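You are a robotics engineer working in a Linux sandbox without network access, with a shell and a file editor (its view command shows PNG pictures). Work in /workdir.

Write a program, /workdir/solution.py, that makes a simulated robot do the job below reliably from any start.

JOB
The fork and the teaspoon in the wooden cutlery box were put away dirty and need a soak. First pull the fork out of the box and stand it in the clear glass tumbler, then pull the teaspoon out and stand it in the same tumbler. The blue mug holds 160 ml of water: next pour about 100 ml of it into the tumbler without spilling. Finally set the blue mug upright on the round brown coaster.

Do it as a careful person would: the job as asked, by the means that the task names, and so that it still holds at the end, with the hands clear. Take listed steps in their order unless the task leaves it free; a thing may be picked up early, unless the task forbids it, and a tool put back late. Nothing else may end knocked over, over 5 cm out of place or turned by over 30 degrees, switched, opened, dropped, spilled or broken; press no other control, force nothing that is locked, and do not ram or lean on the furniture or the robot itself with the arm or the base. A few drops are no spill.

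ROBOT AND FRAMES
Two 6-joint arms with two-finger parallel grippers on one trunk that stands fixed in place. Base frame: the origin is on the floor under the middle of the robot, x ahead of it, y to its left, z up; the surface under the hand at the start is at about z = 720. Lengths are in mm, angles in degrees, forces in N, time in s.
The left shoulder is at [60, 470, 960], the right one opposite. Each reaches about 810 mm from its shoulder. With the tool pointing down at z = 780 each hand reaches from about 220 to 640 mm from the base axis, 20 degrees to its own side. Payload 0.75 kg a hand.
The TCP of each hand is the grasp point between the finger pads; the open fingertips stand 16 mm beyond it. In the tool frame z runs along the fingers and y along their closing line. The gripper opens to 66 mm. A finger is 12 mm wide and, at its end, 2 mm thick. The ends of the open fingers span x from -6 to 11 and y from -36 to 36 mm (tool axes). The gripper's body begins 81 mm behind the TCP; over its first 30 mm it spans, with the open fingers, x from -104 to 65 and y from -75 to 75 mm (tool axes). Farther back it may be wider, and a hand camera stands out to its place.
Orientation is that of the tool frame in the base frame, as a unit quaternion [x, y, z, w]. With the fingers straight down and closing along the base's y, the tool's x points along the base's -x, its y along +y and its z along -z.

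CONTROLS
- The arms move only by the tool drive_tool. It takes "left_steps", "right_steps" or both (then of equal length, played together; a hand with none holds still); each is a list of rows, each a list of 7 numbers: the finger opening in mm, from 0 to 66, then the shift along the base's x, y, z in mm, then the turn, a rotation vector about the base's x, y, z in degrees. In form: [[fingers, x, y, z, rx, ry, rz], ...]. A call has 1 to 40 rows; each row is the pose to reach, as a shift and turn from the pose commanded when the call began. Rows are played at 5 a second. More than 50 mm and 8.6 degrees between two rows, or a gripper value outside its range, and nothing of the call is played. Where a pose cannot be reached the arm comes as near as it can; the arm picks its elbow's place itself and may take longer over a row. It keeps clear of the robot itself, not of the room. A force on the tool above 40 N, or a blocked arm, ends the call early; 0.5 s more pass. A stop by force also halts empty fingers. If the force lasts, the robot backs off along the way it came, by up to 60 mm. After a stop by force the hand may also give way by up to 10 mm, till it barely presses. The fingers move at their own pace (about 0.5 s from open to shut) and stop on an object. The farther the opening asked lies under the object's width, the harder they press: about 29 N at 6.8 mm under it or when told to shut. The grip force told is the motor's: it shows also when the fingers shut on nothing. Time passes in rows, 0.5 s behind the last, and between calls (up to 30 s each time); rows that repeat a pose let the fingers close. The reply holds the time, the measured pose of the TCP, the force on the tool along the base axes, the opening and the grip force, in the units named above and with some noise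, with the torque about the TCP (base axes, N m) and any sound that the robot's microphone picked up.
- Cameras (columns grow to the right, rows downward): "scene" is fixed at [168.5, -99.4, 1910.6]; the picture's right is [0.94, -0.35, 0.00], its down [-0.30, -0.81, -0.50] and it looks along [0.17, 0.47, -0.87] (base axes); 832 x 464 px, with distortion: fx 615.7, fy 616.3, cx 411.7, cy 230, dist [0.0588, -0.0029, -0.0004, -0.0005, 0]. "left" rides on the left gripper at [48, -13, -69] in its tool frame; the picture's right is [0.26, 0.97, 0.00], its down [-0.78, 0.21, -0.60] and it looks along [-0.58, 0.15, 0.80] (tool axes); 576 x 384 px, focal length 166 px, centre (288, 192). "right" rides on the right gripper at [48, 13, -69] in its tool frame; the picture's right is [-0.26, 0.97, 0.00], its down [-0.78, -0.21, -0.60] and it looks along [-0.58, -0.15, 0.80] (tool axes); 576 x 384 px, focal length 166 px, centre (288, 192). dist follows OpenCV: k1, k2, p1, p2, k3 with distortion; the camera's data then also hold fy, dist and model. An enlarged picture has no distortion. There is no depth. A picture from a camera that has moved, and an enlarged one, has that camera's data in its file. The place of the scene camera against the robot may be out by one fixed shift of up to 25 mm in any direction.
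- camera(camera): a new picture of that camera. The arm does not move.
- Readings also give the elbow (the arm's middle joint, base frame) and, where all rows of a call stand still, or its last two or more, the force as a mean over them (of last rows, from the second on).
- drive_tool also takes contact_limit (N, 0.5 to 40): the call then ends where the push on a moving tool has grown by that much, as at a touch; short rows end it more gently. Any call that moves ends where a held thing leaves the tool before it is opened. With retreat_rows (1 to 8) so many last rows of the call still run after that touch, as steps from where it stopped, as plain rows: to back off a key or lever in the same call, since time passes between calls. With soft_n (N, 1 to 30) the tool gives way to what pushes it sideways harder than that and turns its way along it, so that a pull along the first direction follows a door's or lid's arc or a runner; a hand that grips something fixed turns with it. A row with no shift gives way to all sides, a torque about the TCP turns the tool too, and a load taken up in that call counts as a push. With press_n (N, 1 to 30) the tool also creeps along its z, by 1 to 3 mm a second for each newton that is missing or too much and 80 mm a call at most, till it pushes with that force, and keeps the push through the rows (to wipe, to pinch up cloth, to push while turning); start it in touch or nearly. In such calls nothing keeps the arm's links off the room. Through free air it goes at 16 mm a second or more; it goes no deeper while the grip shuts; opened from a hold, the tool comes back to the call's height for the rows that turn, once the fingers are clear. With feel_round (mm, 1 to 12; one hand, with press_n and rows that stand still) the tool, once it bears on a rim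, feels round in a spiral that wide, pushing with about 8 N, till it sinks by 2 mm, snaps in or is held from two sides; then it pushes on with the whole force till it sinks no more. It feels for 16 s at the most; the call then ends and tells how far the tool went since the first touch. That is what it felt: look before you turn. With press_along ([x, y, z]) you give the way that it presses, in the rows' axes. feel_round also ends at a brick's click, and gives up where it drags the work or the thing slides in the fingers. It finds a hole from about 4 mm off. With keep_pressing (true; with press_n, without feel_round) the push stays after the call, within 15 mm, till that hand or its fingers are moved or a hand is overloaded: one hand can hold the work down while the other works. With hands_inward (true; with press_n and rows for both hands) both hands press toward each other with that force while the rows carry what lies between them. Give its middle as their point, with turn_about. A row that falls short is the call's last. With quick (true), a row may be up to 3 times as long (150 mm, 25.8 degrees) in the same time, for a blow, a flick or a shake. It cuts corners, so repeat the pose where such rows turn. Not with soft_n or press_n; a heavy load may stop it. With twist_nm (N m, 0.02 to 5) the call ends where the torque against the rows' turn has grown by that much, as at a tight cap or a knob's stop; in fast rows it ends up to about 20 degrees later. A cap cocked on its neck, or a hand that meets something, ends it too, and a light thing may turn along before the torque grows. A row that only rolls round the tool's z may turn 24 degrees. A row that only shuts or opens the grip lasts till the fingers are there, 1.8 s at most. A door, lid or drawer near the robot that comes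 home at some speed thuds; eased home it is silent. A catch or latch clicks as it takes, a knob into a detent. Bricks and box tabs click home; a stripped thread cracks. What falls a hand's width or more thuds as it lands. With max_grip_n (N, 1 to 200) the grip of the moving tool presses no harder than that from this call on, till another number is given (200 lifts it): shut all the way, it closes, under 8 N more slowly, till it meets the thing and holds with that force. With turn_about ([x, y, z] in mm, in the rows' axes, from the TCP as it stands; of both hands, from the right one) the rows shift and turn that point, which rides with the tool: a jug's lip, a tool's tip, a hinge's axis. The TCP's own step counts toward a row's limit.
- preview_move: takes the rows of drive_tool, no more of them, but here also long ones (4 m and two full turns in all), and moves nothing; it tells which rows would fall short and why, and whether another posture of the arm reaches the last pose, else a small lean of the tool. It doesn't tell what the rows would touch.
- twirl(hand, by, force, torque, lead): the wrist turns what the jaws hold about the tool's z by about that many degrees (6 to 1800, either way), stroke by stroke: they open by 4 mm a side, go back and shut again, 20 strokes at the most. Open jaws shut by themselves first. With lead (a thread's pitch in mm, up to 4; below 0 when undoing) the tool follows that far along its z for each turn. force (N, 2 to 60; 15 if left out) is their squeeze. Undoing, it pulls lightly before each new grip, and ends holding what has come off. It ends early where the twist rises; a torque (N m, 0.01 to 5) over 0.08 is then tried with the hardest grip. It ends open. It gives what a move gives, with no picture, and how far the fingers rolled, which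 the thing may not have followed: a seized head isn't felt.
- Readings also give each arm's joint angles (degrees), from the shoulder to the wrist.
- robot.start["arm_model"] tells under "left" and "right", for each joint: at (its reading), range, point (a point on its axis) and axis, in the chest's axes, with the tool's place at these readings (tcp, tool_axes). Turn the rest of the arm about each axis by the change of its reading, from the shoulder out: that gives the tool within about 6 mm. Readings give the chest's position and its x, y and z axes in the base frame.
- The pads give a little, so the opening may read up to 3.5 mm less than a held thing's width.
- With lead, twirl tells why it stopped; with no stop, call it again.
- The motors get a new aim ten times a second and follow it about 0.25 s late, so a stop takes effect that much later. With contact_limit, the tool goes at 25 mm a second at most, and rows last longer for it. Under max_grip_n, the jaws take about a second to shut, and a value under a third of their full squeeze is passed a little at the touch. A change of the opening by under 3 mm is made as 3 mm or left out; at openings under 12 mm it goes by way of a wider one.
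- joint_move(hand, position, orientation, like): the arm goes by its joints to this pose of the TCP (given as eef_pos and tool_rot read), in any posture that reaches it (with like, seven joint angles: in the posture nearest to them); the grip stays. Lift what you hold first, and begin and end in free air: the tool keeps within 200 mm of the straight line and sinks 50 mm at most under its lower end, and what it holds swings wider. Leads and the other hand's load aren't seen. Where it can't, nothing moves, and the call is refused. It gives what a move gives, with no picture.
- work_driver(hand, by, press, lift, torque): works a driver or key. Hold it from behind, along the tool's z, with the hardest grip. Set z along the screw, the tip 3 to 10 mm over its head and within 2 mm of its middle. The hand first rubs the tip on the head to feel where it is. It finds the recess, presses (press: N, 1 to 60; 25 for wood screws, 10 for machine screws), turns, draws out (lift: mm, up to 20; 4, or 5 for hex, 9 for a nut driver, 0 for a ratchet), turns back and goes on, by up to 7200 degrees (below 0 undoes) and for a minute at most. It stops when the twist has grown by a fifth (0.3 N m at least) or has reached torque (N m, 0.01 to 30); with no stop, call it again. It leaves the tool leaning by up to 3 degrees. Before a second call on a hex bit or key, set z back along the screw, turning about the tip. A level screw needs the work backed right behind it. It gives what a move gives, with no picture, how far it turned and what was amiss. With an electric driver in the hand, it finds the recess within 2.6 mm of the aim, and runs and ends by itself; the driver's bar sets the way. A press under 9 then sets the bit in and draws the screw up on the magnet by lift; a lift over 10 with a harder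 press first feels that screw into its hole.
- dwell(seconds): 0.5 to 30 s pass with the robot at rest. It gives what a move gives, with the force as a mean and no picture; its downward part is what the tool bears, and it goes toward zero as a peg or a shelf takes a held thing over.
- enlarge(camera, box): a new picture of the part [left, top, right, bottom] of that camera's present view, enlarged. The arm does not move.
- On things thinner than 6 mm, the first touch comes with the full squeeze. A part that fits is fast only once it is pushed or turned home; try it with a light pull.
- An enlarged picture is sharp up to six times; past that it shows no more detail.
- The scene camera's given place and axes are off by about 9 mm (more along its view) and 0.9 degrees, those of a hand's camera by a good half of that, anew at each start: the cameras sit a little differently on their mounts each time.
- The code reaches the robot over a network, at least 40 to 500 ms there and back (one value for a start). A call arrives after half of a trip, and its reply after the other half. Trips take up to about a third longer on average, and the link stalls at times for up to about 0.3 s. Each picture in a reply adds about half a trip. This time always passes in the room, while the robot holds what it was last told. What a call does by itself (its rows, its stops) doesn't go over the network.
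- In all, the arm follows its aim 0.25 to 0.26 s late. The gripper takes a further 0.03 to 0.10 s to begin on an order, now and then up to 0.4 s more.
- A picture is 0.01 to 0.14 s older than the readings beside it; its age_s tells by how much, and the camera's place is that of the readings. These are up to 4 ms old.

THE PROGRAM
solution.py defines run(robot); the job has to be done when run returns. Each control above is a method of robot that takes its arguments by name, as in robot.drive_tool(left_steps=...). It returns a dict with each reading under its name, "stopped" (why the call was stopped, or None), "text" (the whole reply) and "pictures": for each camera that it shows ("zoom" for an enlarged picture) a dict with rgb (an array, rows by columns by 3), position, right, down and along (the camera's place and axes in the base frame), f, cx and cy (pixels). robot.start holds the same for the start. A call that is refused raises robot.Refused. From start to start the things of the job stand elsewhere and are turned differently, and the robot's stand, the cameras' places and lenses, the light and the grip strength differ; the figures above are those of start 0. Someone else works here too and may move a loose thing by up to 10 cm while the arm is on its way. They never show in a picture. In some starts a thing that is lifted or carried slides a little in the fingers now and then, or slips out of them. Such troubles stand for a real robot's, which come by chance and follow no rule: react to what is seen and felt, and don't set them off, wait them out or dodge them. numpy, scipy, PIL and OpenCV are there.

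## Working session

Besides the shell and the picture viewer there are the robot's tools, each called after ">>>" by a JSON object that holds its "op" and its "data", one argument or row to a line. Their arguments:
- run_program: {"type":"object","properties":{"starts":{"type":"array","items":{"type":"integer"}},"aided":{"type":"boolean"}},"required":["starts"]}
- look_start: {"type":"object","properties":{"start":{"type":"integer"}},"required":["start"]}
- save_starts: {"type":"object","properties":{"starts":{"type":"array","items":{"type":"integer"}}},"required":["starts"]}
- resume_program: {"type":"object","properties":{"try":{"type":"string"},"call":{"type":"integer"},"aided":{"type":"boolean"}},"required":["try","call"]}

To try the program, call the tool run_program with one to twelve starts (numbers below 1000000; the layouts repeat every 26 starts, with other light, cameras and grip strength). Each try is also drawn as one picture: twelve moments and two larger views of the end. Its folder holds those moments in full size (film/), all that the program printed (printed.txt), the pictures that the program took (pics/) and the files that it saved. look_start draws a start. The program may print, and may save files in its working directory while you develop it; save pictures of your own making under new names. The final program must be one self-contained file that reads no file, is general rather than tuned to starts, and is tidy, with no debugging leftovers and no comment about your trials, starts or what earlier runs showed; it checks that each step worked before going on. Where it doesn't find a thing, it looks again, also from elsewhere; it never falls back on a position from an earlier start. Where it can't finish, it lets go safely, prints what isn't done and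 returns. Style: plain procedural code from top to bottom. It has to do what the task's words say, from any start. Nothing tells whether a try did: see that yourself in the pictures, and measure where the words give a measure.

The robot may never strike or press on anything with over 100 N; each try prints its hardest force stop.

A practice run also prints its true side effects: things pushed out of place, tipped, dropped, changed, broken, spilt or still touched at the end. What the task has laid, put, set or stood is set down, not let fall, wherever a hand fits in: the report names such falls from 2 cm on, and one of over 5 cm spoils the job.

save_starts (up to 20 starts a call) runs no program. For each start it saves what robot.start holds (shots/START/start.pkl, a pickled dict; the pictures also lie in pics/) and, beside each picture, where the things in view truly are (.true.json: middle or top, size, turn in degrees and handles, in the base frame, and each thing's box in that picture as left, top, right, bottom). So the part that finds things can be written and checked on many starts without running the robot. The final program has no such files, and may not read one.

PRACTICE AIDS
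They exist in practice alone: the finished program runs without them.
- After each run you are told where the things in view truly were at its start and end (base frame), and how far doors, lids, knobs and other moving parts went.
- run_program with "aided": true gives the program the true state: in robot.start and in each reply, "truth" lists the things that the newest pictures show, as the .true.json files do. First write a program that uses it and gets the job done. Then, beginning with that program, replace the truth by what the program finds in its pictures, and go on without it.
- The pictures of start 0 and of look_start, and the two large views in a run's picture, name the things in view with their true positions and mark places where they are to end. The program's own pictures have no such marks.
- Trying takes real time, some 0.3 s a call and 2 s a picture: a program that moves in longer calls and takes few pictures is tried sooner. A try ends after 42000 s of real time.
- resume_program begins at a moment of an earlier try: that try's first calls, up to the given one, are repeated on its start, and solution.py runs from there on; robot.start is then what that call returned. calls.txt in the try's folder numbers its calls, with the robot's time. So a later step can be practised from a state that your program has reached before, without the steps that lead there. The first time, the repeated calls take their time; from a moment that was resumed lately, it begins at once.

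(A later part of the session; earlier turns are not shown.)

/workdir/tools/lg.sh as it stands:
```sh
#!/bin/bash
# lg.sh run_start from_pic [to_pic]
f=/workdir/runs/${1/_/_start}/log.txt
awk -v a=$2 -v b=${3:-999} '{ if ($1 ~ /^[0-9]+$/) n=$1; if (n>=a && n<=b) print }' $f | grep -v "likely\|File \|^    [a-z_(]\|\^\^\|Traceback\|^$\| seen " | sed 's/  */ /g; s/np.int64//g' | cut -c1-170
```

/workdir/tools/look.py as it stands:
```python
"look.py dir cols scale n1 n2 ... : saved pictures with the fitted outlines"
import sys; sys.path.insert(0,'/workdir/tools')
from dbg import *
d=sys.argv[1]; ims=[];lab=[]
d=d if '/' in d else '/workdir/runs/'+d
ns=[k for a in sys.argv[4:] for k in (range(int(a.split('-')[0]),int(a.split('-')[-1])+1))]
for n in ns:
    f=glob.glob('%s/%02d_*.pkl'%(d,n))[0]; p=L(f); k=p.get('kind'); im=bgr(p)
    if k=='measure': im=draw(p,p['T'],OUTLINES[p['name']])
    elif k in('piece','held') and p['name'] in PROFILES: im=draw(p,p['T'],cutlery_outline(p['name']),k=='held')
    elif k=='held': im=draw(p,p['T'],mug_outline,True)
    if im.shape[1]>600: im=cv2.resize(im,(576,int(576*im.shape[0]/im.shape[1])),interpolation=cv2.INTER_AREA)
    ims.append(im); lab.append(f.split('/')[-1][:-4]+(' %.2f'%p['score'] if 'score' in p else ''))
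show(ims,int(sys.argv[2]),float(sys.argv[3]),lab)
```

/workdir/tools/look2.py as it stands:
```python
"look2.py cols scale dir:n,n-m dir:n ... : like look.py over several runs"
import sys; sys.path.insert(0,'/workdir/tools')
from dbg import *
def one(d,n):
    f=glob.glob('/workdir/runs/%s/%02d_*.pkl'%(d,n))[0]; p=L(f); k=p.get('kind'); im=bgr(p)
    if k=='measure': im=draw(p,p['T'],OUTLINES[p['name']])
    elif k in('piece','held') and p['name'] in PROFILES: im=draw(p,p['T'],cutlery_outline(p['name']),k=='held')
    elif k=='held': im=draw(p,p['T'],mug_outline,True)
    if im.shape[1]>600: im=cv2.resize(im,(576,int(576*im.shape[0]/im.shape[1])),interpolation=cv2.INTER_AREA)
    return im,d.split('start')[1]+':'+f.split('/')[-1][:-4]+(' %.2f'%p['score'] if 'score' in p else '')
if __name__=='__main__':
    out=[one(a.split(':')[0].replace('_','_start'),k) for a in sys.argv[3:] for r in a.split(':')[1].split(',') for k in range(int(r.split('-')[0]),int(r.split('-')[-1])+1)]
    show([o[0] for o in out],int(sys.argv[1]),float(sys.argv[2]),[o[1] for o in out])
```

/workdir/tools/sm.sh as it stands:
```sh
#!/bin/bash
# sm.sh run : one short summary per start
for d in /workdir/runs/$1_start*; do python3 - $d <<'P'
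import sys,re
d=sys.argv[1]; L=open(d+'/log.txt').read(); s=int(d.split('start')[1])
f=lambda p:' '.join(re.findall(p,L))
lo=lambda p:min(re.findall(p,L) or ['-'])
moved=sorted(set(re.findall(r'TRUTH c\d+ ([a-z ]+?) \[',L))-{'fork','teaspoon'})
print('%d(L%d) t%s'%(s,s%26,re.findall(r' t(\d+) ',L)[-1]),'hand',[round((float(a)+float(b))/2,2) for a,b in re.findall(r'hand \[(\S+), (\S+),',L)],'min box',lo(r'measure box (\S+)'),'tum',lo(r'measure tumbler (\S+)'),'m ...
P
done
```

>>> {"op": "run_program", "data": {
  "starts": [52,53,54,55,60,66,45,46,47,48,76,77]
}}

```text
start 52: the program ran to its end; ended at 436 s after 230 calls; force stops 0; side effects: none; picture: runs/034_start52/film.png
truly, at the start (base frame, mm): fork middle [621.0, 496.0, 804.0], turned 96.0 degrees; tumbler middle [307.0, 390.0, 766.0], turned -58.0 degrees; teaspoon middle [669.0, 487.0, 784.0], turned -86.0 degrees; mug middle [272.0, 622.0, 767.0], turned 57.0 degrees; coaster middle [447.0, 511.0, 723.0], turned 102.0 degrees; kettle lid middle [416.0, 215.0, 935.0], turned to -0.0 degrees (shut 0.0, open 82.0); silver pickup picture middle [454.0, -413.0, 720.0], its own corners [[326.0, -317.0, 720.0], [327.0, -512.0, 720.0], [582.0, -510.0, 720.0], [581.0, -315.0, 720.0]], 100% lying open; purple brochure page middle [475.0, -423.0, 720.0], its own corners [[336.0, -530.0, 720.0], [625.0, -516.0, 720.0], [615.0, -316.0, 720.0], [326.0, -331.0, 721.0]], 100% lying open; kettle middle [394.0, 200.0, 835.0], turned -145.0 degrees; black pickup picture middle [487.0, -427.0, 721.0], its own corners [[349.0, -546.0, 720.0], [644.0, -518.0, 720.0], [625.0, -309.0, 720.0], [329.0, -337.0, 721.0]], 100% lying open; kettle base middle [418.0, 217.0, 730.0], turned -85.0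 degrees; kettle switch middle [332.0, 156.0, 757.0], turned to -0.0 degrees (shut 0.0, open 14.0); large picture frame middle [475.0, -737.0, 727.0], turned 98.0 degrees; grey frame glass middle [475.0, -737.0, 727.0], turned 98.0 degrees; lid middle [448.0, 777.0, 873.0], turned -75.0 degrees; spotted backing board middle [475.0, -737.0, 724.0], turned 98.0 degrees
truly, at the end (base frame, mm): fork middle [336.0, 383.0, 809.0], turned -22.0 degrees; tumbler middle [307.0, 391.0, 766.0], turned -58.0 degrees; teaspoon middle [303.0, 403.0, 787.0], turned -77.0 degrees; mug middle [474.0, 505.0, 773.0], turned -8.0 degrees; coaster middle [447.0, 511.0, 723.0], turned 102.0 degrees; kettle lid middle [416.0, 215.0, 935.0], turned to -0.0 degrees (shut 0.0, open 82.0); lid middle [448.0, 777.0, 873.0], turned -75.0 degrees; kettle middle [394.0, 200.0, 835.0], turned -145.0 degrees
truly, parts that move: kettle lid turns from 0 (shut) to 82 (open) degrees: -0 at the start, -0 to -0 on the way, -0 at the end; kettle switch turns from 0 (shut) to 14 (open) degrees: -0 at the start, -0 to -0 on the way, -0 at the end
Stopping, since 121 ml were poured instead of 100. Not done: confirm the result.

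start 53: the program ran to its end; ended at 493 s after 243 calls; force stops 0; side effects: none; picture: runs/034_start53/film.png
truly, at the start (base frame, mm): fork middle [577.0, -63.0, 804.0], turned 90.0 degrees; tumbler middle [265.0, -172.0, 766.0], turned 53.0 degrees; teaspoon middle [624.0, -77.0, 784.0], turned -92.0 degrees; mug middle [295.0, 115.0, 767.0], turned -154.0 degrees; coaster middle [451.0, -13.0, 723.0], turned -137.0 degrees; lid middle [432.0, 234.0, 873.0], turned -80.0 degrees; kettle lid middle [346.0, -415.0, 935.0], turned to -0.0 degrees (shut 0.0, open 82.0); coffee jar middle [432.0, 234.0, 801.0], turned -80.0 degrees; lid middle [462.0, 374.0, 930.0], turned -90.0 degrees; kettle middle [322.0, -428.0, 835.0], turned -150.0 degrees; sugar bowl lid middle [577.0, 193.0, 796.0], turned -70.0 degrees; mug middle [282.0, 346.0, 767.0], turned -90.0 degrees; water bottle middle [462.0, 374.0, 826.0], turned -90.0 degrees; sugar bowl middle [577.0, 193.0, 752.0], turned -70.0 degrees; cutlery box middle [600.0, -87.0, 767.0], turned -90.0 degrees
truly, at the end (base frame, mm): fork middle [245.0, -195.0, 809.0], turned -141.0 degrees; tumbler middle [265.0, -172.0, 766.0], turned 53.0 degrees; teaspoon middle [272.0, -158.0, 788.0], turned -147.0 degrees; mug middle [455.0, -33.0, 773.0], turned -67.0 degrees; coaster middle [451.0, -13.0, 723.0], turned -137.0 degrees; kettle lid middle [346.0, -415.0, 935.0], turned to -0.0 degrees (shut 0.0, open 82.0); lid middle [462.0, 374.0, 930.0], turned -90.0 degrees; kettle middle [322.0, -428.0, 835.0], turned -150.0 degrees; lid middle [432.0, 234.0, 873.0], turned -80.0 degrees; kettle switch middle [256.0, -466.0, 757.0], turned to -0.0 degrees (shut 0.0, open 14.0); water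 bottle middle [462.0, 374.0, 826.0], turned -90.0 degrees; mug middle [282.0, 346.0, 767.0], turned -90.0 degrees; kettle base middle [348.0, -413.0, 730.0], turned -90.0 degrees; lid middle [587.0, 353.0, 827.0], turned -85.0 degrees; coffee jar middle [432.0, 234.0, 801.0], turned -80.0 degrees
truly, parts that move: kettle lid turns from 0 (shut) to 82 (open) degrees: -0 at the start, -0 to -0 on the way, -0 at the end; kettle switch turns from 0 (shut) to 14 (open) degrees: -0 at the start, -0 to -0 on the way, -0 at the end
The job is done: about 106 ml were poured.

start 54: the program ran to its end; ended at 381 s after 193 calls; force stops 0; side effects: none; picture: runs/034_start54/film.png
truly, at the start (base frame, mm): fork middle [588.0, -307.0, 804.0], turned 85.0 degrees; tumbler middle [276.0, -310.0, 766.0], turned 177.0 degrees; teaspoon middle [634.0, -325.0, 784.0], turned -97.0 degrees; mug middle [330.0, -91.0, 767.0], turned -180.0 degrees; coaster middle [459.0, -224.0, 723.0], turned -176.0 degrees; kettle lid middle [339.0, -493.0, 935.0], turned to -0.0 degrees (shut 0.0, open 82.0); kettle middle [315.0, -504.0, 835.0], turned -155.0 degrees; lid middle [513.0, 138.0, 930.0], turned -95.0 degrees; kettle base middle [342.0, -491.0, 730.0], turned -95.0 degrees; water bottle middle [513.0, 138.0, 826.0], turned -95.0 degrees; mug middle [331.0, 127.0, 767.0], turned -95.0 degrees; cutlery box middle [609.0, -333.0, 767.0], turned -95.0 degrees
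truly, at the end (base frame, mm): fork middle [289.0, -283.0, 808.0], turned 68.0 degrees; tumbler middle [276.0, -310.0, 766.0], turned 177.0 degrees; teaspoon middle [268.0, -323.0, 788.0], turned 90.0 degrees; mug middle [478.0, -223.0, 773.0], turned 3.0 degrees; coaster middle [460.0, -224.0, 723.0], turned -176.0 degrees; kettle lid middle [339.0, -493.0, 935.0], turned to -0.0 degrees (shut 0.0, open 82.0); kettle middle [315.0, -504.0, 835.0], turned -155.0 degrees; kettle switch middle [245.0, -536.0, 757.0], turned to -0.0 degrees (shut 0.0, open 14.0); kettle base middle [342.0, -491.0, 730.0], turned -95.0 degrees; lid middle [513.0, 138.0, 930.0], turned -95.0 degrees
truly, parts that move: kettle lid turns from 0 (shut) to 82 (open) degrees: -0 at the start, -0 to -0 on the way, -0 at the end; kettle switch turns from 0 (shut) to 14 (open) degrees: -0 at the start, -0 to -0 on the way, -0 at the end
The job is done: about 100 ml were poured.

start 55: the program ran to its end; ended at 540 s after 242 calls; force stops 0; side effects: none; picture: runs/034_start55/film.png
truly, at the start (base frame, mm): fork middle [623.0, -145.0, 804.0], turned 89.0 degrees; tumbler middle [276.0, -129.0, 766.0], turned 14.0 degrees; teaspoon middle [670.0, -159.0, 784.0], turned -92.0 degrees; mug middle [352.0, 88.0, 767.0], turned -93.0 degrees; coaster middle [416.0, -98.0, 723.0], turned -16.0 degrees; kettle lid middle [390.0, -317.0, 935.0], turned to -0.0 degrees (shut 0.0, open 82.0); kettle middle [366.0, -329.0, 835.0], turned -151.0 degrees; lid middle [481.0, 153.0, 873.0], turned -81.0 degrees; coffee jar middle [481.0, 153.0, 801.0], turned -81.0 degrees; kettle switch middle [300.0, -366.0, 757.0], turned to -0.0 degrees (shut 0.0, open 14.0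); kettle base middle [392.0, -314.0, 730.0], turned -91.0 degrees; lid middle [513.0, 293.0, 930.0], turned -91.0 degrees; mug middle [333.0, 268.0, 767.0], turned -91.0 degrees; water bottle middle [513.0, 293.0, 826.0], turned -91.0 degrees; cutlery box middle [645.0, -169.0, 767.0], turned -91.0 degrees; sugar bowl lid middle [626.0, 111.0, 796.0], turned -71.0 degrees
truly, at the end (base frame, mm): fork middle [253.0, -149.0, 809.0], turned -126.0 degrees; tumbler middle [276.0, -129.0, 766.0], turned 14.0 degrees; teaspoon middle [270.0, -116.0, 789.0], turned -54.0 degrees; mug middle [434.0, -93.0, 773.0], turned 10.0 degrees; coaster middle [416.0, -97.0, 723.0], turned -16.0 degrees; kettle lid middle [390.0, -317.0, 935.0], turned to -0.0 degrees (shut 0.0, open 82.0); lid middle [513.0, 293.0, 930.0], turned -91.0 degrees; kettle middle [366.0, -329.0, 835.0], turned -151.0 degrees; mug middle [333.0, 268.0, 767.0], turned -91.0 degrees; water bottle middle [513.0, 293.0, 826.0], turned -91.0 degrees; kettle base middle [392.0, -314.0, 730.0], turned -91.0 degrees; lid middle [481.0, 153.0, 873.0], turned -81.0 degrees
truly, parts that move: kettle lid turns from 0 (shut) to 82 (open) degrees: -0 at the start, -0 to -0 on the way, -0 at the end; kettle switch turns from 0 (shut) to 14 (open) degrees: -0 at the start, -0 to -0 on the way, -0 at the end
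The job is done: about 103 ml were poured.

start 60: the program ran to its end; ended at 451 s after 240 calls; force stops 0; side effects: none; picture: runs/034_start60/film.png
truly, at the start (base frame, mm): fork middle [572.0, -134.0, 804.0], turned 85.0 degrees; tumbler middle [451.0, -161.0, 766.0], turned 78.0 degrees; teaspoon middle [617.0, -152.0, 784.0], turned -97.0 degrees; mug middle [276.0, -6.0, 767.0], turned -66.0 degrees; coaster middle [429.0, -10.0, 723.0], turned 136.0 degrees; kettle lid middle [310.0, -453.0, 935.0], turned to -0.0 degrees (shut 0.0, open 82.0); lid middle [454.0, 174.0, 873.0], turned -85.0 degrees; kettle middle [286.0, -466.0, 835.0], turned -150.0 degrees; coffee jar middle [454.0, 174.0, 801.0], turned -85.0 degrees; lid middle [496.0, 311.0, 930.0], turned -95.0 degrees; kettle base middle [314.0, -446.0, 730.0], turned -95.0 degrees; mug middle [315.0, 300.0, 767.0], turned -95.0 degrees; cutlery box middle [592.0, -160.0, 767.0], turned -95.0 degrees; sugar bowl lid middle [594.0, 121.0, 796.0], turned -75.0 degrees; water bottle middle [496.0, 311.0, 826.0], turned -95.0 degrees; sugar bowl middle [594.0, 121.0, 752.0], turned -75.0 degrees
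truly, at the end (base frame, mm): fork middle [447.0, -190.0, 808.0], turned -101.0 degrees; tumbler middle [451.0, -161.0, 766.0], turned 77.0 degrees; teaspoon middle [467.0, -151.0, 789.0], turned 168.0 degrees; mug middle [446.0, -26.0, 773.0], turned -38.0 degrees; coaster middle [429.0, -10.0, 723.0], turned 136.0 degrees; kettle lid middle [310.0, -453.0, 935.0], turned to -0.0 degrees (shut 0.0, open 82.0); lid middle [496.0, 311.0, 930.0], turned -95.0 degrees; kettle middle [286.0, -466.0, 835.0], turned -150.0 degrees; mug middle [315.0, 300.0, 767.0], turned -95.0 degrees; kettle base middle [314.0, -446.0, 730.0], turned -95.0 degrees; water bottle middle [496.0, 311.0, 826.0], turned -95.0 degrees; lid middle [454.0, 174.0, 873.0], turned -85.0 degrees
truly, parts that move: kettle lid turns from 0 (shut) to 82 (open) degrees: -0 at the start, -0 to -0 on the way, -0 at the end; kettle switch turns from 0 (shut) to 14 (open) degrees: -0 at the start, -0 to -0 on the way, -0 at the end
Trying again: the mug does not stand in the middle of the coaster.
Stopping, since 124 ml were poured instead of 100. Not done: confirm the result.

start 66: the program ran to its end; ended at 515 s after 282 calls; force stops 0; side effects: none; picture: runs/034_start66/film.png
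truly, at the start (base frame, mm): fork middle [584.0, -160.0, 804.0], turned 92.0 degrees; tumbler middle [326.0, -133.0, 766.0], turned -153.0 degrees; teaspoon middle [631.0, -172.0, 784.0], turned -90.0 degrees; mug middle [243.0, 78.0, 767.0], turned -111.0 degrees; coaster middle [472.0, -159.0, 723.0], turned -55.0 degrees; lid middle [428.0, 132.0, 873.0], turned -78.0 degrees; kettle lid middle [361.0, -400.0, 935.0], turned to -0.0 degrees (shut 0.0, open 82.0); coffee jar middle [428.0, 132.0, 801.0], turned -78.0 degrees; kettle middle [338.0, -413.0, 835.0], turned -148.0 degrees; water bottle middle [453.0, 273.0, 826.0], turned -88.0 degrees; sugar bowl lid middle [574.0, 97.0, 796.0], turned -68.0 degrees; mug middle [274.0, 239.0, 767.0], turned -88.0 degrees; sugar bowl middle [574.0, 97.0, 752.0], turned -68.0 degrees; lid middle [579.0, 257.0, 827.0], turned -83.0 degrees; kettle base middle [364.0, -398.0, 730.0], turned -88.0 degrees; tea tin middle [579.0, 257.0, 776.0], turned -83.0 degrees
truly, at the end (base frame, mm): fork middle [306.0, -156.0, 809.0], turned -120.0 degrees; tumbler middle [326.0, -133.0, 766.0], turned -153.0 degrees; teaspoon middle [326.0, -118.0, 788.0], turned -68.0 degrees; mug middle [484.0, -141.0, 773.0], turned 59.0 degrees; coaster middle [472.0, -158.0, 723.0], turned -55.0 degrees; kettle lid middle [361.0, -400.0, 935.0], turned to -0.0 degrees (shut 0.0, open 82.0); lid middle [453.0, 273.0, 930.0], turned -88.0 degrees; kettle middle [338.0, -413.0, 835.0], turned -148.0 degrees; water bottle middle [453.0, 273.0, 826.0], turned -88.0 degrees; kettle base middle [364.0, -398.0, 730.0], turned -88.0 degrees; mug middle [274.0, 239.0, 767.0], turned -88.0 degrees; lid middle [428.0, 132.0, 873.0], turned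 -78.0 degrees
truly, parts that move: kettle lid turns from 0 (shut) to 82 (open) degrees: -0 at the start, -0 to -0 on the way, -0 at the end; kettle switch turns from 0 (shut) to 14 (open) degrees: -0 at the start, -0 to -0 on the way, -0 at the end
Trying again: the mug slid in the fingers.
The job is done: about 98 ml were poured.

start 45: the program ran to its end; ended at 378 s after 197 calls; force stops 0; side effects: none; picture: runs/034_start45/film.png
truly, at the start (base frame, mm): fork middle [563.0, -269.0, 804.0], turned 85.0 degrees; tumbler middle [272.0, -227.0, 766.0], turned -75.0 degrees; teaspoon middle [608.0, -286.0, 784.0], turned -96.0 degrees; mug middle [248.0, -57.0, 767.0], turned -15.0 degrees; coaster middle [440.0, -171.0, 723.0], turned -38.0 degrees; kettle lid middle [317.0, -430.0, 935.0], turned to -0.0 degrees (shut 0.0, open 82.0); kettle middle [293.0, -441.0, 835.0], turned -155.0 degrees; water bottle middle [485.0, 176.0, 826.0], turned -95.0 degrees; kettle base middle [320.0, -428.0, 730.0], turned -95.0 degrees; mug middle [303.0, 163.0, 767.0], turned -95.0 degrees; lid middle [607.0, 145.0, 827.0], turned -90.0 degrees
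truly, at the end (base frame, mm): fork middle [265.0, -198.0, 809.0], turned 92.0 degrees; tumbler middle [272.0, -228.0, 766.0], turned -74.0 degrees; teaspoon middle [276.0, -242.0, 788.0], turned 81.0 degrees; mug middle [455.0, -170.0, 773.0], turned -1.0 degrees; coaster middle [440.0, -170.0, 723.0], turned -38.0 degrees; kettle lid middle [317.0, -430.0, 935.0], turned to -0.0 degrees (shut 0.0, open 82.0); kettle middle [293.0, -441.0, 835.0], turned -155.0 degrees; kettle base middle [320.0, -428.0, 730.0], turned -95.0 degrees
truly, parts that move: kettle lid turns from 0 (shut) to 82 (open) degrees: -0 at the start, -0 to -0 on the way, -0 at the end; kettle switch turns from 0 (shut) to 14 (open) degrees: -0 at the start, -0 to -0 on the way, -0 at the end
The job is done: about 111 ml were poured.

start 46: the program ran to its end; ended at 360 s after 192 calls; force stops 0; side effects: none; picture: runs/034_start46/film.png
truly, at the start (base frame, mm): fork middle [589.0, -177.0, 804.0], turned 88.0 degrees; tumbler middle [414.0, -244.0, 766.0], turned 5.0 degrees; teaspoon middle [636.0, -193.0, 784.0], turned -94.0 degrees; mug middle [277.0, -26.0, 767.0], turned -74.0 degrees; coaster middle [447.0, -37.0, 723.0], turned -140.0 degrees; kettle lid middle [349.0, -439.0, 935.0], turned to -0.0 degrees (shut 0.0, open 82.0); lid middle [454.0, 124.0, 873.0], turned -82.0 degrees; coffee jar middle [454.0, 124.0, 801.0], turned -82.0 degrees; kettle middle [326.0, -451.0, 835.0], turned -152.0 degrees; lid middle [489.0, 263.0, 930.0], turned -92.0 degrees; mug middle [308.0, 242.0, 767.0], turned -92.0 degrees; water bottle middle [489.0, 263.0, 826.0], turned -92.0 degrees; sugar bowl lid middle [598.0, 79.0, 796.0], turned -72.0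 degrees; kettle base middle [352.0, -437.0, 730.0], turned -92.0 degrees; sugar bowl middle [598.0, 79.0, 752.0], turned -72.0 degrees; lid middle [614.0, 238.0, 827.0], turned -87.0 degrees
truly, at the end (base frame, mm): fork middle [389.0, -260.0, 809.0], turned -137.0 degrees; tumbler middle [414.0, -244.0, 766.0], turned 5.0 degrees; teaspoon middle [420.0, -231.0, 788.0], turned -91.0 degrees; mug middle [452.0, -54.0, 773.0], turned -73.0 degrees; coaster middle [448.0, -36.0, 723.0], turned -139.0 degrees; kettle lid middle [349.0, -439.0, 935.0], turned to -0.0 degrees (shut 0.0, open 82.0); kettle middle [326.0, -451.0, 835.0], turned -152.0 degrees; lid middle [489.0, 263.0, 930.0], turned -92.0 degrees; kettle base middle [352.0, -437.0, 730.0], turned -92.0 degrees; mug middle [308.0, 242.0, 767.0], turned -92.0 degrees; water bottle middle [489.0, 263.0, 826.0], turned -92.0 degrees
truly, parts that move: kettle lid turns from 0 (shut) to 82 (open) degrees: -0 at the start, -0 to -0 on the way, -0 at the end; kettle switch turns from 0 (shut) to 14 (open) degrees: -0 at the start, -0 to -0 on the way, -0 at the end
The job is done: about 96 ml were poured.

start 47: the program ran to its end; ended at 380 s after 196 calls; force stops 0; side effects: none; picture: runs/034_start47/film.png
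truly, at the start (base frame, mm): fork middle [588.0, -177.0, 804.0], turned 96.0 degrees; tumbler middle [239.0, -173.0, 766.0], turned -172.0 degrees; teaspoon middle [636.0, -186.0, 784.0], turned -85.0 degrees; mug middle [257.0, 60.0, 767.0], turned 112.0 degrees; coaster middle [455.0, -149.0, 723.0], turned 45.0 degrees; lid middle [412.0, 103.0, 873.0], turned -74.0 degrees; kettle lid middle [377.0, -379.0, 935.0], turned to -0.0 degrees (shut 0.0, open 82.0); lid middle [427.0, 246.0, 930.0], turned -84.0 degrees; coffee jar middle [412.0, 103.0, 801.0], turned -74.0 degrees; water bottle middle [427.0, 246.0, 826.0], turned -84.0 degrees; sugar bowl lid middle [560.0, 79.0, 796.0], turned -64.0 degrees; mug middle [251.0, 199.0, 767.0], turned -84.0 degrees; kettle middle [355.0, -394.0, 835.0], turned -144.0 degrees; lid middle [553.0, 239.0, 827.0], turned -79.0 degrees; sugar bowl middle [560.0, 79.0, 752.0], turned -64.0 degrees; tea tin middle [553.0, 239.0, 776.0], turned -79.0 degrees
truly, at the end (base frame, mm): fork middle [265.0, -159.0, 809.0], turned 37.0 degrees; tumbler middle [239.0, -173.0, 766.0], turned -172.0 degrees; teaspoon middle [243.0, -156.0, 790.0], turned -146.0 degrees; mug middle [465.0, -142.0, 773.0], turned 59.0 degrees; coaster middle [455.0, -149.0, 723.0], turned 46.0 degrees; kettle lid middle [377.0, -379.0, 935.0], turned to -0.0 degrees (shut 0.0, open 82.0); lid middle [427.0, 246.0, 930.0], turned -84.0 degrees; kettle middle [355.0, -394.0, 835.0], turned -144.0 degrees; water bottle middle [427.0, 246.0, 826.0], turned -84.0 degrees; kettle base middle [380.0, -377.0, 730.0], turned -84.0 degrees
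truly, parts that move: kettle lid turns from 0 (shut) to 82 (open) degrees: -0 at the start, -0 to -0 on the way, -0 at the end; kettle switch turns from 0 (shut) to 14 (open) degrees: -0 at the start, -0 to -0 on the way, -0 at the end
The job is done: about 119 ml were poured.

start 48: the program ran to its end; ended at 344 s after 193 calls; force stops 0; side effects: none; picture: runs/034_start48/film.png
truly, at the start (base frame, mm): fork middle [608.0, -230.0, 804.0], turned 90.0 degrees; tumbler middle [323.0, -204.0, 766.0], turned 55.0 degrees; teaspoon middle [655.0, -243.0, 784.0], turned -91.0 degrees; mug middle [281.0, 18.0, 767.0], turned -78.0 degrees; coaster middle [489.0, -240.0, 723.0], turned 152.0 degrees; lid middle [462.0, 66.0, 873.0], turned -80.0 degrees; lid middle [491.0, 206.0, 930.0], turned -90.0 degrees; coffee jar middle [462.0, 66.0, 801.0], turned -80.0 degrees; kettle lid middle [378.0, -416.0, 935.0], turned to -0.0 degrees (shut 0.0, open 82.0); water bottle middle [491.0, 206.0, 826.0], turned -90.0 degrees; mug middle [311.0, 178.0, 767.0], turned -90.0 degrees; sugar bowl lid middle [607.0, 27.0, 796.0], turned -70.0 degrees; lid middle [616.0, 187.0, 827.0], turned -85.0 degrees; sugar bowl middle [607.0, 27.0, 752.0], turned -70.0 degrees; tea tin middle [616.0, 187.0, 776.0], turned -85.0 degrees; kettle middle [355.0, -429.0, 835.0], turned -150.0 degrees
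truly, at the end (base frame, mm): fork middle [328.0, -174.0, 809.0], turned 92.0 degrees; tumbler middle [323.0, -204.0, 766.0], turned 55.0 degrees; teaspoon middle [330.0, -216.0, 788.0], turned 137.0 degrees; mug middle [506.0, -250.0, 773.0], turned -42.0 degrees; coaster middle [489.0, -239.0, 723.0], turned 152.0 degrees; kettle lid middle [378.0, -416.0, 935.0], turned to -0.0 degrees (shut 0.0, open 82.0); kettle middle [355.0, -429.0, 835.0], turned -150.0 degrees; kettle switch middle [289.0, -467.0, 757.0], turned to -0.0 degrees (shut 0.0, open 14.0); lid middle [491.0, 206.0, 930.0], turned -90.0 degrees; kettle base middle [380.0, -414.0, 730.0], turned -90.0 degrees
truly, parts that move: kettle lid turns from 0 (shut) to 82 (open) degrees: -0 at the start, -0 to -0 on the way, -0 at the end; kettle switch turns from 0 (shut) to 14 (open) degrees: -0 at the start, -0 to -0 on the way, -0 at the end
The job is done: about 95 ml were poured.

start 76: the program ran to its end; ended at 614 s after 331 calls; force stops 0; side effects: none; picture: runs/034_start76/film.png
truly, at the start (base frame, mm): fork middle [609.0, -156.0, 804.0], turned 90.0 degrees; tumbler middle [339.0, -121.0, 766.0], turned 136.0 degrees; teaspoon middle [656.0, -170.0, 784.0], turned -92.0 degrees; mug middle [269.0, 114.0, 767.0], turned -86.0 degrees; coaster middle [479.0, 24.0, 723.0], turned 177.0 degrees; kettle lid middle [378.0, -316.0, 935.0], turned to -0.0 degrees (shut 0.0, open 82.0); kettle middle [355.0, -328.0, 835.0], turned -150.0 degrees; lid middle [463.0, 140.0, 873.0], turned -80.0 degrees; kettle base middle [381.0, -314.0, 730.0], turned -90.0 degrees; kettle switch middle [289.0, -366.0, 757.0], turned to -0.0 degrees (shut 0.0, open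 14.0); lid middle [493.0, 280.0, 930.0], turned -90.0 degrees; coffee jar middle [463.0, 140.0, 801.0], turned -80.0 degrees; cutlery box middle [632.0, -180.0, 767.0], turned -90.0 degrees; mug middle [313.0, 253.0, 767.0], turned -90.0 degrees; water bottle middle [493.0, 280.0, 826.0], turned -90.0 degrees; sugar bowl lid middle [608.0, 100.0, 796.0], turned -70.0 degrees
truly, at the end (base frame, mm): fork middle [340.0, -140.0, 809.0], turned 81.0 degrees; tumbler middle [338.0, -170.0, 766.0], turned 138.0 degrees; teaspoon middle [330.0, -159.0, 788.0], turned -33.0 degrees; mug middle [483.0, 11.0, 773.0], turned -85.0 degrees; coaster middle [480.0, 26.0, 723.0], turned 177.0 degrees; kettle lid middle [378.0, -316.0, 935.0], turned to -0.0 degrees (shut 0.0, open 82.0); kettle middle [355.0, -328.0, 835.0], turned -150.0 degrees; kettle switch middle [289.0, -366.0, 757.0], turned to -0.0 degrees (shut 0.0, open 14.0); mug middle [313.0, 253.0, 767.0], turned -90.0 degrees; water bottle middle [493.0, 280.0, 826.0], turned -90.0 degrees; kettle base middle [381.0, -314.0, 730.0], turned -90.0 degrees; lid middle [463.0, 140.0, 873.0], turned -80.0 degrees
truly, parts that move: kettle lid turns from 0 (shut) to 82 (open) degrees: -0 at the start, -0 to -0 on the way, -0 at the end; kettle switch turns from 0 (shut) to 14 (open) degrees: -0 at the start, -0 to -0 on the way, -0 at the end
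Trying again: the fork went past the tumbler.
Trying again: the fork went past the tumbler.
Trying again: the fork went past the tumbler.
The job is done: about 106 ml were poured.

start 77: the program ran to its end; ended at 446 s after 201 calls; force stops 0; side effects: none; picture: runs/034_start77/film.png
truly, at the start (base frame, mm): fork middle [571.0, -155.0, 804.0], turned 93.0 degrees; tumbler middle [432.0, -152.0, 766.0], turned 2.0 degrees; teaspoon middle [619.0, -166.0, 784.0], turned -89.0 degrees; mug middle [314.0, -74.0, 767.0], turned 105.0 degrees; coaster middle [430.0, -45.0, 723.0], turned -87.0 degrees; lid middle [411.0, 134.0, 873.0], turned -77.0 degrees; lid middle [435.0, 275.0, 930.0], turned -87.0 degrees; kettle lid middle [352.0, -396.0, 935.0], turned to -0.0 degrees (shut 0.0, open 82.0); coffee jar middle [411.0, 134.0, 801.0], turned -77.0 degrees; mug middle [256.0, 239.0, 767.0], turned -87.0 degrees; water bottle middle [435.0, 275.0, 826.0], turned -87.0 degrees; sugar bowl lid middle [558.0, 101.0, 796.0], turned -67.0 degrees; kettle middle [329.0, -409.0, 835.0], turned -147.0 degrees; lid middle [560.0, 262.0, 827.0], turned -82.0 degrees; sugar bowl middle [558.0, 101.0, 752.0], turned -67.0 degrees; tea tin middle [560.0, 262.0, 776.0], turned -82.0 degrees
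truly, at the end (base frame, mm): fork middle [415.0, -177.0, 809.0], turned -133.0 degrees; tumbler middle [432.0, -152.0, 766.0], turned 2.0 degrees; teaspoon middle [445.0, -150.0, 787.0], turned 170.0 degrees; mug middle [419.0, -25.0, 773.0], turned 95.0 degrees; coaster middle [430.0, -45.0, 723.0], turned -87.0 degrees; kettle lid middle [352.0, -396.0, 935.0], turned to -0.0 degrees (shut 0.0, open 82.0); lid middle [435.0, 275.0, 930.0], turned -87.0 degrees; kettle middle [329.0, -409.0, 835.0], turned -147.0 degrees; water bottle middle [435.0, 275.0, 826.0], turned -87.0 degrees; kettle base middle [355.0, -393.0, 730.0], turned -87.0 degrees; mug middle [256.0, 239.0, 767.0], turned -87.0 degrees; lid middle [411.0, 134.0, 873.0], turned -77.0 degrees
truly, parts that move: kettle lid turns from 0 (shut) to 82 (open) degrees: -0 at the start, -0 to -0 on the way, -0 at the end; kettle switch turns from 0 (shut) to 14 (open) degrees: -0 at the start, -0 to -0 on the way, -0 at the end
The job is done: about 116 ml were poured.
```

```bash
cd /workdir; tools/sm.sh 034 | cut -c1-260; tools/lg.sh 034_76 28 52
```

```text
45(L19) t371 hand [0.7] min box 0.60 tum 0.51 mug 0.66 coa 0.73 hf 0.62 ht 0.60 hm 0.77 pf 0.50 pt 0.32 | slant 0 ml 159 171 54 48 poured 78 116 off 3 moved [] stops 0 retries 0
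46(L20) t353 hand [0.77] min box 0.62 tum 0.54 mug 0.76 coa 0.63 hf 0.64 ht 0.58 hm 0.67 pf 0.40 pt 0.32 | slant 0 ml 164 162 162 61 69 poured 101 off 0 moved [] stops 0 retries 0
47(L21) t372 hand [0.66] min box 0.64 tum 0.53 mug 0.73 coa 0.56 hf 0.63 ht 0.64 hm 0.79 pf 0.52 pt 0.37 | slant 0 ml 163 175 173 101 44 poured 82 97 off 10 moved [] stops 0 retries 0
48(L22) t338 hand [0.59] min box 0.57 tum 0.47 mug 0.78 coa 0.67 hf 0.63 ht 0.66 hm 0.80 pf 0.49 pt 0.36 | slant 0 ml 156 159 160 72 61 poured 95 off 2 moved [] stops 0 retries 0
52(L0) t427 hand [0.14, 0.66] min box 0.64 tum 0.55 mug 0.67 coa 0.61 hf 0.63 ht 0.54 hm 0.78 pf 0.42 pt 0.38 | slant 0 ml 164 162 161 120 43 poured 80 70 60 off 11 moved [] stops 0 retries 0
53(L1) t486 hand [0.69] min box 0.65 tum 0.32 mug 0.68 coa 0.73 hf 0.68 ht 0.72 hm 0.74 pf 0.44 pt 0.31 | slant 0 20 ml 163 162 160 163 156 159 51 57 poured 108 off 4 moved [] stops 0 retries 0
54(L2) t374 hand [0.8] min box 0.67 tum 0.52 mug 0.79 coa 0.64 hf 0.59 ht 0.61 hm 0.74 pf 0.57 pt 0.26 | slant 0 ml 162 163 162 60 62 poured 103 off 0 moved [] stops 0 retries 0
55(L3) t532 hand [0.71] min box 0.63 tum 0.42 mug 0.61 coa 0.70 hf 0.73 ht 0.70 hm 0.71 pf 0.42 pt 0.29 | slant 0 0 ml 163 163 160 162 165 162 61 59 poured 101 off 0 moved [] stops 0 retries 0
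60(L8) t441 hand [0.79] min box 0.53 tum 0.48 mug 0.70 coa 0.72 hf 0.55 ht 0.65 hm 0.71 pf 0.44 pt 0.38 | slant 0 20 ml 163 172 175 115 41 48 39 36 39 poured 80 40 37 off 22 3 moved [] stops 0 retries 1
66(L14) t507 hand [0.67] min box 0.67 tum 0.53 mug 0.65 coa 0.69 hf 0.56 ht 0.67 hm 0.82 pf 0.46 pt 0.24 | slant 0 0 0 ml 167 106 175 196 163 160 163 97 66 poured 92 off 3 moved [] stops 0 retries 1
76(L24) t608 hand [0.73] min box 0.60 tum 0.06 mug 0.61 coa 0.76 hf 0.66 ht 0.75 hm 0.76 pf 0.50 pt 0.31 | slant 0 0 36 ml 157 157 162 162 167 168 94 46 45 57 55 poured 88 off 2 moved [] stops 0 retries 3
77(L25) t438 hand [0.45] min box 0.65 tum 0.39 mug 0.75 coa 0.61 hf 0.64 ht 0.66 hm 0.85 pf 0.46 pt 0.36 | slant 0 ml 162 173 168 70 45 poured 83 82 13 off 9 moved [] stops 0 retries 0
 28 c106 t202 grasp fork [ 45.3 52.6 72.7 -100.7 45.5 110.7] steep 16.0
 28 c108 t203 piece fork 0.80 [ 617.3 -106.1 864.1] moved [-0.2 -0.4 1.6] [-0.5 0.5 -2.1] 
 29 c111 t210 slid [-0.3 -0.3 0. ]
 29 c113 t215 lifted 1.4 33.7 [-0.2 -2.8 -4.8]
 29 c115 t216 held fork 0.71 [ 2.6 -1.1 1.9] moved [-0.7 -0.7 1.8] [ 1.6 3.7 -1. ] 
 30 c118 t222 measure tumbler 0.50 [ 340.9 -120.5 723.8] moved [-1.3 2.4 0.3] [ 0.3 -0.2 0. ] 
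 31 c121 t227 held fork 0.69 [ 1.9 -0.8 1.8] moved [0. 0.5 0.6] [0.4 0. 0. ] 
 32 c121 t227 stand fork [ 72.3 34.4 95.7 -75.6 63.5 121.5]
 32 c125 t236 slid [0.3 0.6 1.2]
 32 c125 t236 snap down [375.4 -53.6 895.6] w 1.4
 32 c127 t237 held fork 0.70 [ 2.6 -0.8 0.3] moved [-1.6 -0. -0.3] [-0.5 0.8 0.6] 
 33 c129 t238 measure tumbler 0.12 [ 341.9 -121. 723. ] moved [ 1.2 0. -0.8] [ 0.1 -0.2 0. ] 
 34 c130 t242 retry the fork went past the tumbler
 34 c134 t248 measure tumbler 0.52 [ 341. -120.4 724. ] moved [0.3 0.7 0.2] [ 0.5 -0.2 -0. ] 
 35 c137 t253 held fork 0.72 [ 2.4 -0.8 -0.4] moved [-0.6 0. 0.3] [ 0.3 -1. 0.2] 
 36 c137 t253 stand fork [ 72.6 35.1 94.9 -75.5 64.8 121.7]
 36 c139 t259 slid [-0.7 -0.4 0.5]
 36 c139 t259 snap down [373.8 -54.1 894.9] w 1.4
 36 c141 t260 held fork 0.66 [ 2.3 -0.2 -1.2] moved [-0.7 0.6 0.1] [-0.3 -0. 0.2] 
 37 c143 t261 measure tumbler 0.12 [ 340.9 -121. 723.9] moved [ 0.1 0.1 -0.1] [-0.1 -0.1 0. ] 
 38 c144 t265 retry the fork went past the tumbler
 38 c148 t271 measure tumbler 0.52 [ 341. -120.2 723.9] moved [ 0.3 0.9 -0.2] [ 0.6 -0.1 -0. ] 
 39 c151 t276 held fork 0.74 [ 2.7 -0. -1.6] moved [-0.5 0.1 -0.3] [ 0.5 -0.6 -0.1] 
 40 c151 t276 stand fork [ 72.1 34.8 94.8 -74.6 64. 120.7]
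 40 c154 t283 slid [ 0.7 -1.7 -1.2]
 40 c154 t283 snap down [377.8 -56.9 892.7] w 1.4
 40 c156 t284 held fork 0.68 [ 3. 0.1 -2.6] moved [-1.1 0.1 -0.1] [-0.7 0.5 1.1] 
 41 c158 t285 measure tumbler 0.12 [ 341.8 -121.1 723.1] moved [ 1.1 0.1 -0.8] [ 0.1 -0.2 -0. ] 
 42 c159 t290 retry the fork went past the tumbler
 42 c163 t295 measure tumbler 0.49 [ 341.3 -120.6 723.9] moved [0.5 0.6 0.1] [ 0.4 -0.3 0. ] 
 43 c166 t300 held fork 0.71 [ 3. 0.1 -2.7] moved [-0.1 0. -0. ] [-0.4 -2.5 0.6] 
 44 c166 t300 stand fork [ 72.7 35.3 93.6 -73.1 65.3 120.2]
 44 c168 t306 slid [-0.4 0.1 0.3]
 44 c168 t306 snap down [372.3 -52.8 894.1] w 1.4
 44 c170 t307 held fork 0.73 [ 3.7 0.4 -2.8] moved [-0.2 0.2 -0.7] [-0.8 0.4 1.1] 
 45 c172 t309 measure tumbler 0.61 [ 341.3 -120.8 723.4] moved [ 0.5 0.4 -0.5] [-0.1 -0.2 0. ] 
 46 c178 t321 measure tumbler 0.76 [ 343.3 -123. 722.7] moved [ 2.2 -2.4 -0.7] [-0.5 -0.3 0. ] 
 47 c183 t328 measure tumbler 0.74 [ 342.6 -122.6 722.6] moved [-0.1 -0.4 -0.1] [ 0.1 -0.3 0. ] 
 48 c185 t330 piece fork 0.60 [371.5 -43.3 887.3] moved [0. 0. 0.] [0. 0. 0.] 
 49 c185 t330 piece fork 0.50 [368.9 -46.9 888.6] moved [-1.1 -4.1 1.9] [ 2.9 -1.2 -0.6] 
 50 c189 t337 measure box 0.74 [ 636.1 -184.5 720.4] moved [-5.5 1.5 0.9] [ 0.8 0.6 -0.6] [-0.3 0.1 -1.6 -0.2 -0.1 -0.2]
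 51 c192 t343 measure box 0.72 [ 636.7 -184.7 720.9] moved [-0.4 1.2 0.5] [ 0.5 -0.1 -0.1] [-0.3 0.1 -1.6 -0.2 -0.1 -0.2]
 52 c192 t343 grasp teaspoon [ 38. 57.1 56.1 -57.3 38.6 40.8] steep 32.0
 52 c194 t345 piece teaspoon 0.56 [ 661.4 -137.7 831.9] moved [0.3 1. 0. ] [-1.5 0.5 3.3] 
```

```bash
cd /workdir && tools/lg.sh 034_76 53 | grep -v "piece\|slid\|snap" | cut -c1-130; python3 tools/look2.py 3 .7 034_76:32,33,45,54-56
```

```text
 53 c200 t358 lifted 0.7 32.6 [-0.3 0.8 -0.5]
 53 c202 t359 held teaspoon 0.75 [7. 2.2 4. ] moved [-0.7 0.2 -3.8] [-3.6 -1.2 -3.9] 
 54 c205 t366 measure tumbler 0.62 [ 340.8 -120.2 724. ] moved [-1.3 2.5 1.4] [ 0.5 -0.1 0. ] 
 55 c208 t372 held teaspoon 0.77 [6. 0.9 2.9] moved [-0.3 -0.5 2. ] [ 2.1 0. -0.9] 
 56 c208 t372 stand teaspoon [ 74.1 24.7 121.5 -99.6 46.5 112.7]
 56 c212 t379 held teaspoon 0.76 [5.5 0.8 3.5] moved [0.8 0.1 0.1] [-6.8 -2.5 0.1] 
 57 c214 t380 measure tumbler 0.71 [ 341.2 -121.5 722.7] moved [ 0.6 -0.6 -1.3] [ 0.1 0. -0. ] 
 58 c220 t394 measure tumbler 0.72 [ 343.7 -122.7 722.8] moved [ 2.5 -1. 0. ] [-0.4 -0.7 -0. ] 
 59 c225 t401 measure tumbler 0.71 [ 343. -122.5 723.2] moved [ 0.3 -0.5 0.4] [ 0.1 -0.6 0. ] 
 64 c230 t409 measure mug 0.82 [252.1 2.5 727.1] moved [-0.8 1. -0.3] [ 0.3 0.3 -0. ] 
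 65 c230 t409 water 49.5 0.068 tilt 0.0 ml 162 w 65.9
 65 c234 t420 measure mug 0.72 [253.2 3.1 727.2] moved [0.6 1.2 0.1] [ 0.4 0.6 -0. ] 
 66 c237 t425 measure mug 0.74 [252. 3.4 726.7] moved [-2.1 0.9 -0.5] [0.2 0.5 0. ] 
 67 c237 t425 grasp mug [ 70.8 46.9 67.1 1.6 66.5 -136.1] slant 0 [ 1. 35.3 75. ]
 67 c244 t435 held mug 0.92 [ 4.8 36.6 75.6] moved [ 2.9 2.3 -1.4] [ 1.3 -0.4 1.1] 
 68 c244 t435 water 51.0 0.049 tilt 1.3 ml 167 w 3.8
 68 c248 t442 held mug 0.90 [ 6.4 36.9 75.7] moved [ 1.5 0.4 -0.2] [ 0.1 -1. 0.2] 
 69 c248 t442 water 51.25 0.025 tilt 2.2 ml 168 w 3.8
 69 c251 t452 measure tumbler 0.54 [ 341.4 -122.8 724.7] moved [-0.6 -0.1 1.6] [ 0.6 -0.5 0. ] 
 70 c254 t458 held mug 0.90 [ 6.8 36.5 76. ] moved [ 0.2 0.5 -0.3] [ 0.2 -0.2 0.1] 
 71 c254 t458 water 50.75 0.072 tilt 31.2 ml 166 w 3.8
 71 c255 t461 pour 170.0 [[59.0, 21.0, 103.0, -54.0, 51.0, 13.0], [70.0, 29.0, 111.0, -87.0, 71.0, 48.0]]
 71 c257 t462 held mug 0.88 [ 7.5 36.4 76.2] moved [ 0.6 0.4 -0.2] [ 0.2 -0.5 0. ] 
 72 c257 t462 water 48.25 0.036 tilt 44.3 ml 157 w 3.8
 72 c261 t469 held mug 0.90 [ 8.5 36. 76.6] moved [ 0.7 0.8 -0.4] [ 0.4 -0.2 0.2] 
 73 c261 t469 water 24.75 0.045 tilt 44.5 ml 73 w 3.8
 73 c261 t469 poured 74.94822376844056 {'poured': 88.76807567056898, 'full': 161.55140982210727}
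 73 c265 t482 held mug 0.88 [ 9.9 35. 76.9] moved [ 0.7 1.5 -0.5] [ 1.2 -0.5 0.1] 
 74 c265 t482 water 31.5 0.016 tilt 1.8 ml 94 w 3.8
 74 c276 t505 measure mug 0.78 [244. -12.8 727.3] moved [-2.4 -6.7 3.7] [ 0.5 0.9 -0. ] 
 75 c280 t516 measure mug 0.83 [243.2 -13.6 727.2] moved [-2.2 -0. -0.1] [ 0.4 0.3 -0. ] 
 76 c283 t522 measure mug 0.83 [243.5 -13.2 726.8] moved [-0.2 1.1 -0.3] [ 0.1 0.5 -0. ] 
 77 c283 t522 grasp mug [54.3 38. 91.1 49.7 46.7 80.6] slant 36 [-53.2 -33.5 65.2]
 77 c290 t537 held mug 0.85 [-47.2 -38.2 68.2] moved [-7.7 1.7 1.1] [-0.5 2.9 -3.7] 
 78 c290 t537 water 18.75 0.053 tilt 3.0 ml 46 w 8.1
 78 c294 t544 held mug 0.84 [-45.9 -34.5 72.3] moved [ 0.4 5.1 -2.5] [ 3.4 -0.9 -0.6] 
 79 c294 t544 water 18.5 0.046 tilt 3.5 ml 45 w 7.7
 79 c297 t554 measure coaster 0.77 [484.5 21.3 724.3] moved [ 0.7 -0.8 0.1] [ 0.4 0.3 -0. ] 
 80 c300 t560 held mug 0.87 [-46.9 -33.3 72.7] moved [ 1.3 0.5 -0.9] [ 0.5 -0.7 0.3] 
 81 c300 t560 water 21.75 0.035 tilt 0.8 ml 57 w 7.7
 81 c312 t587 measure mug 0.75 [487.3 27.3 731.6] moved [-4.7 1.7 5.6] [0.9 0.7 0. ] 
 82 c312 t587 water 21.25 0.057 tilt 0.0 ml 55 w 66.1
 82 c312 t587 off 2.6418205257557283 0.14733703
 82 c315 t592 measure tumbler 0.13 [ 331. -117.8 723.1] moved [-9.7 6. -1.6] [-0.1 -0.2 -0. ] 
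 83 c318 t597 measure tumbler 0.06 [ 327.5 -135.8 725.4] moved [-13.1 -12. 0.7] [ 0.2 -0.4 0. ] 
 84 c323 t601 measure tumbler 0.55 [ 340.8 -171.7 723.7] moved [ 0.2 0.2 -1. ] [ 0.1 -0.6 0. ] 
 85 c328 t606 measure tumbler 0.57 [ 340.6 -173.3 723.8] moved [ 0.8 -1.5 0.1] [-0. -0.1 -0. ] 
cpu 46
```

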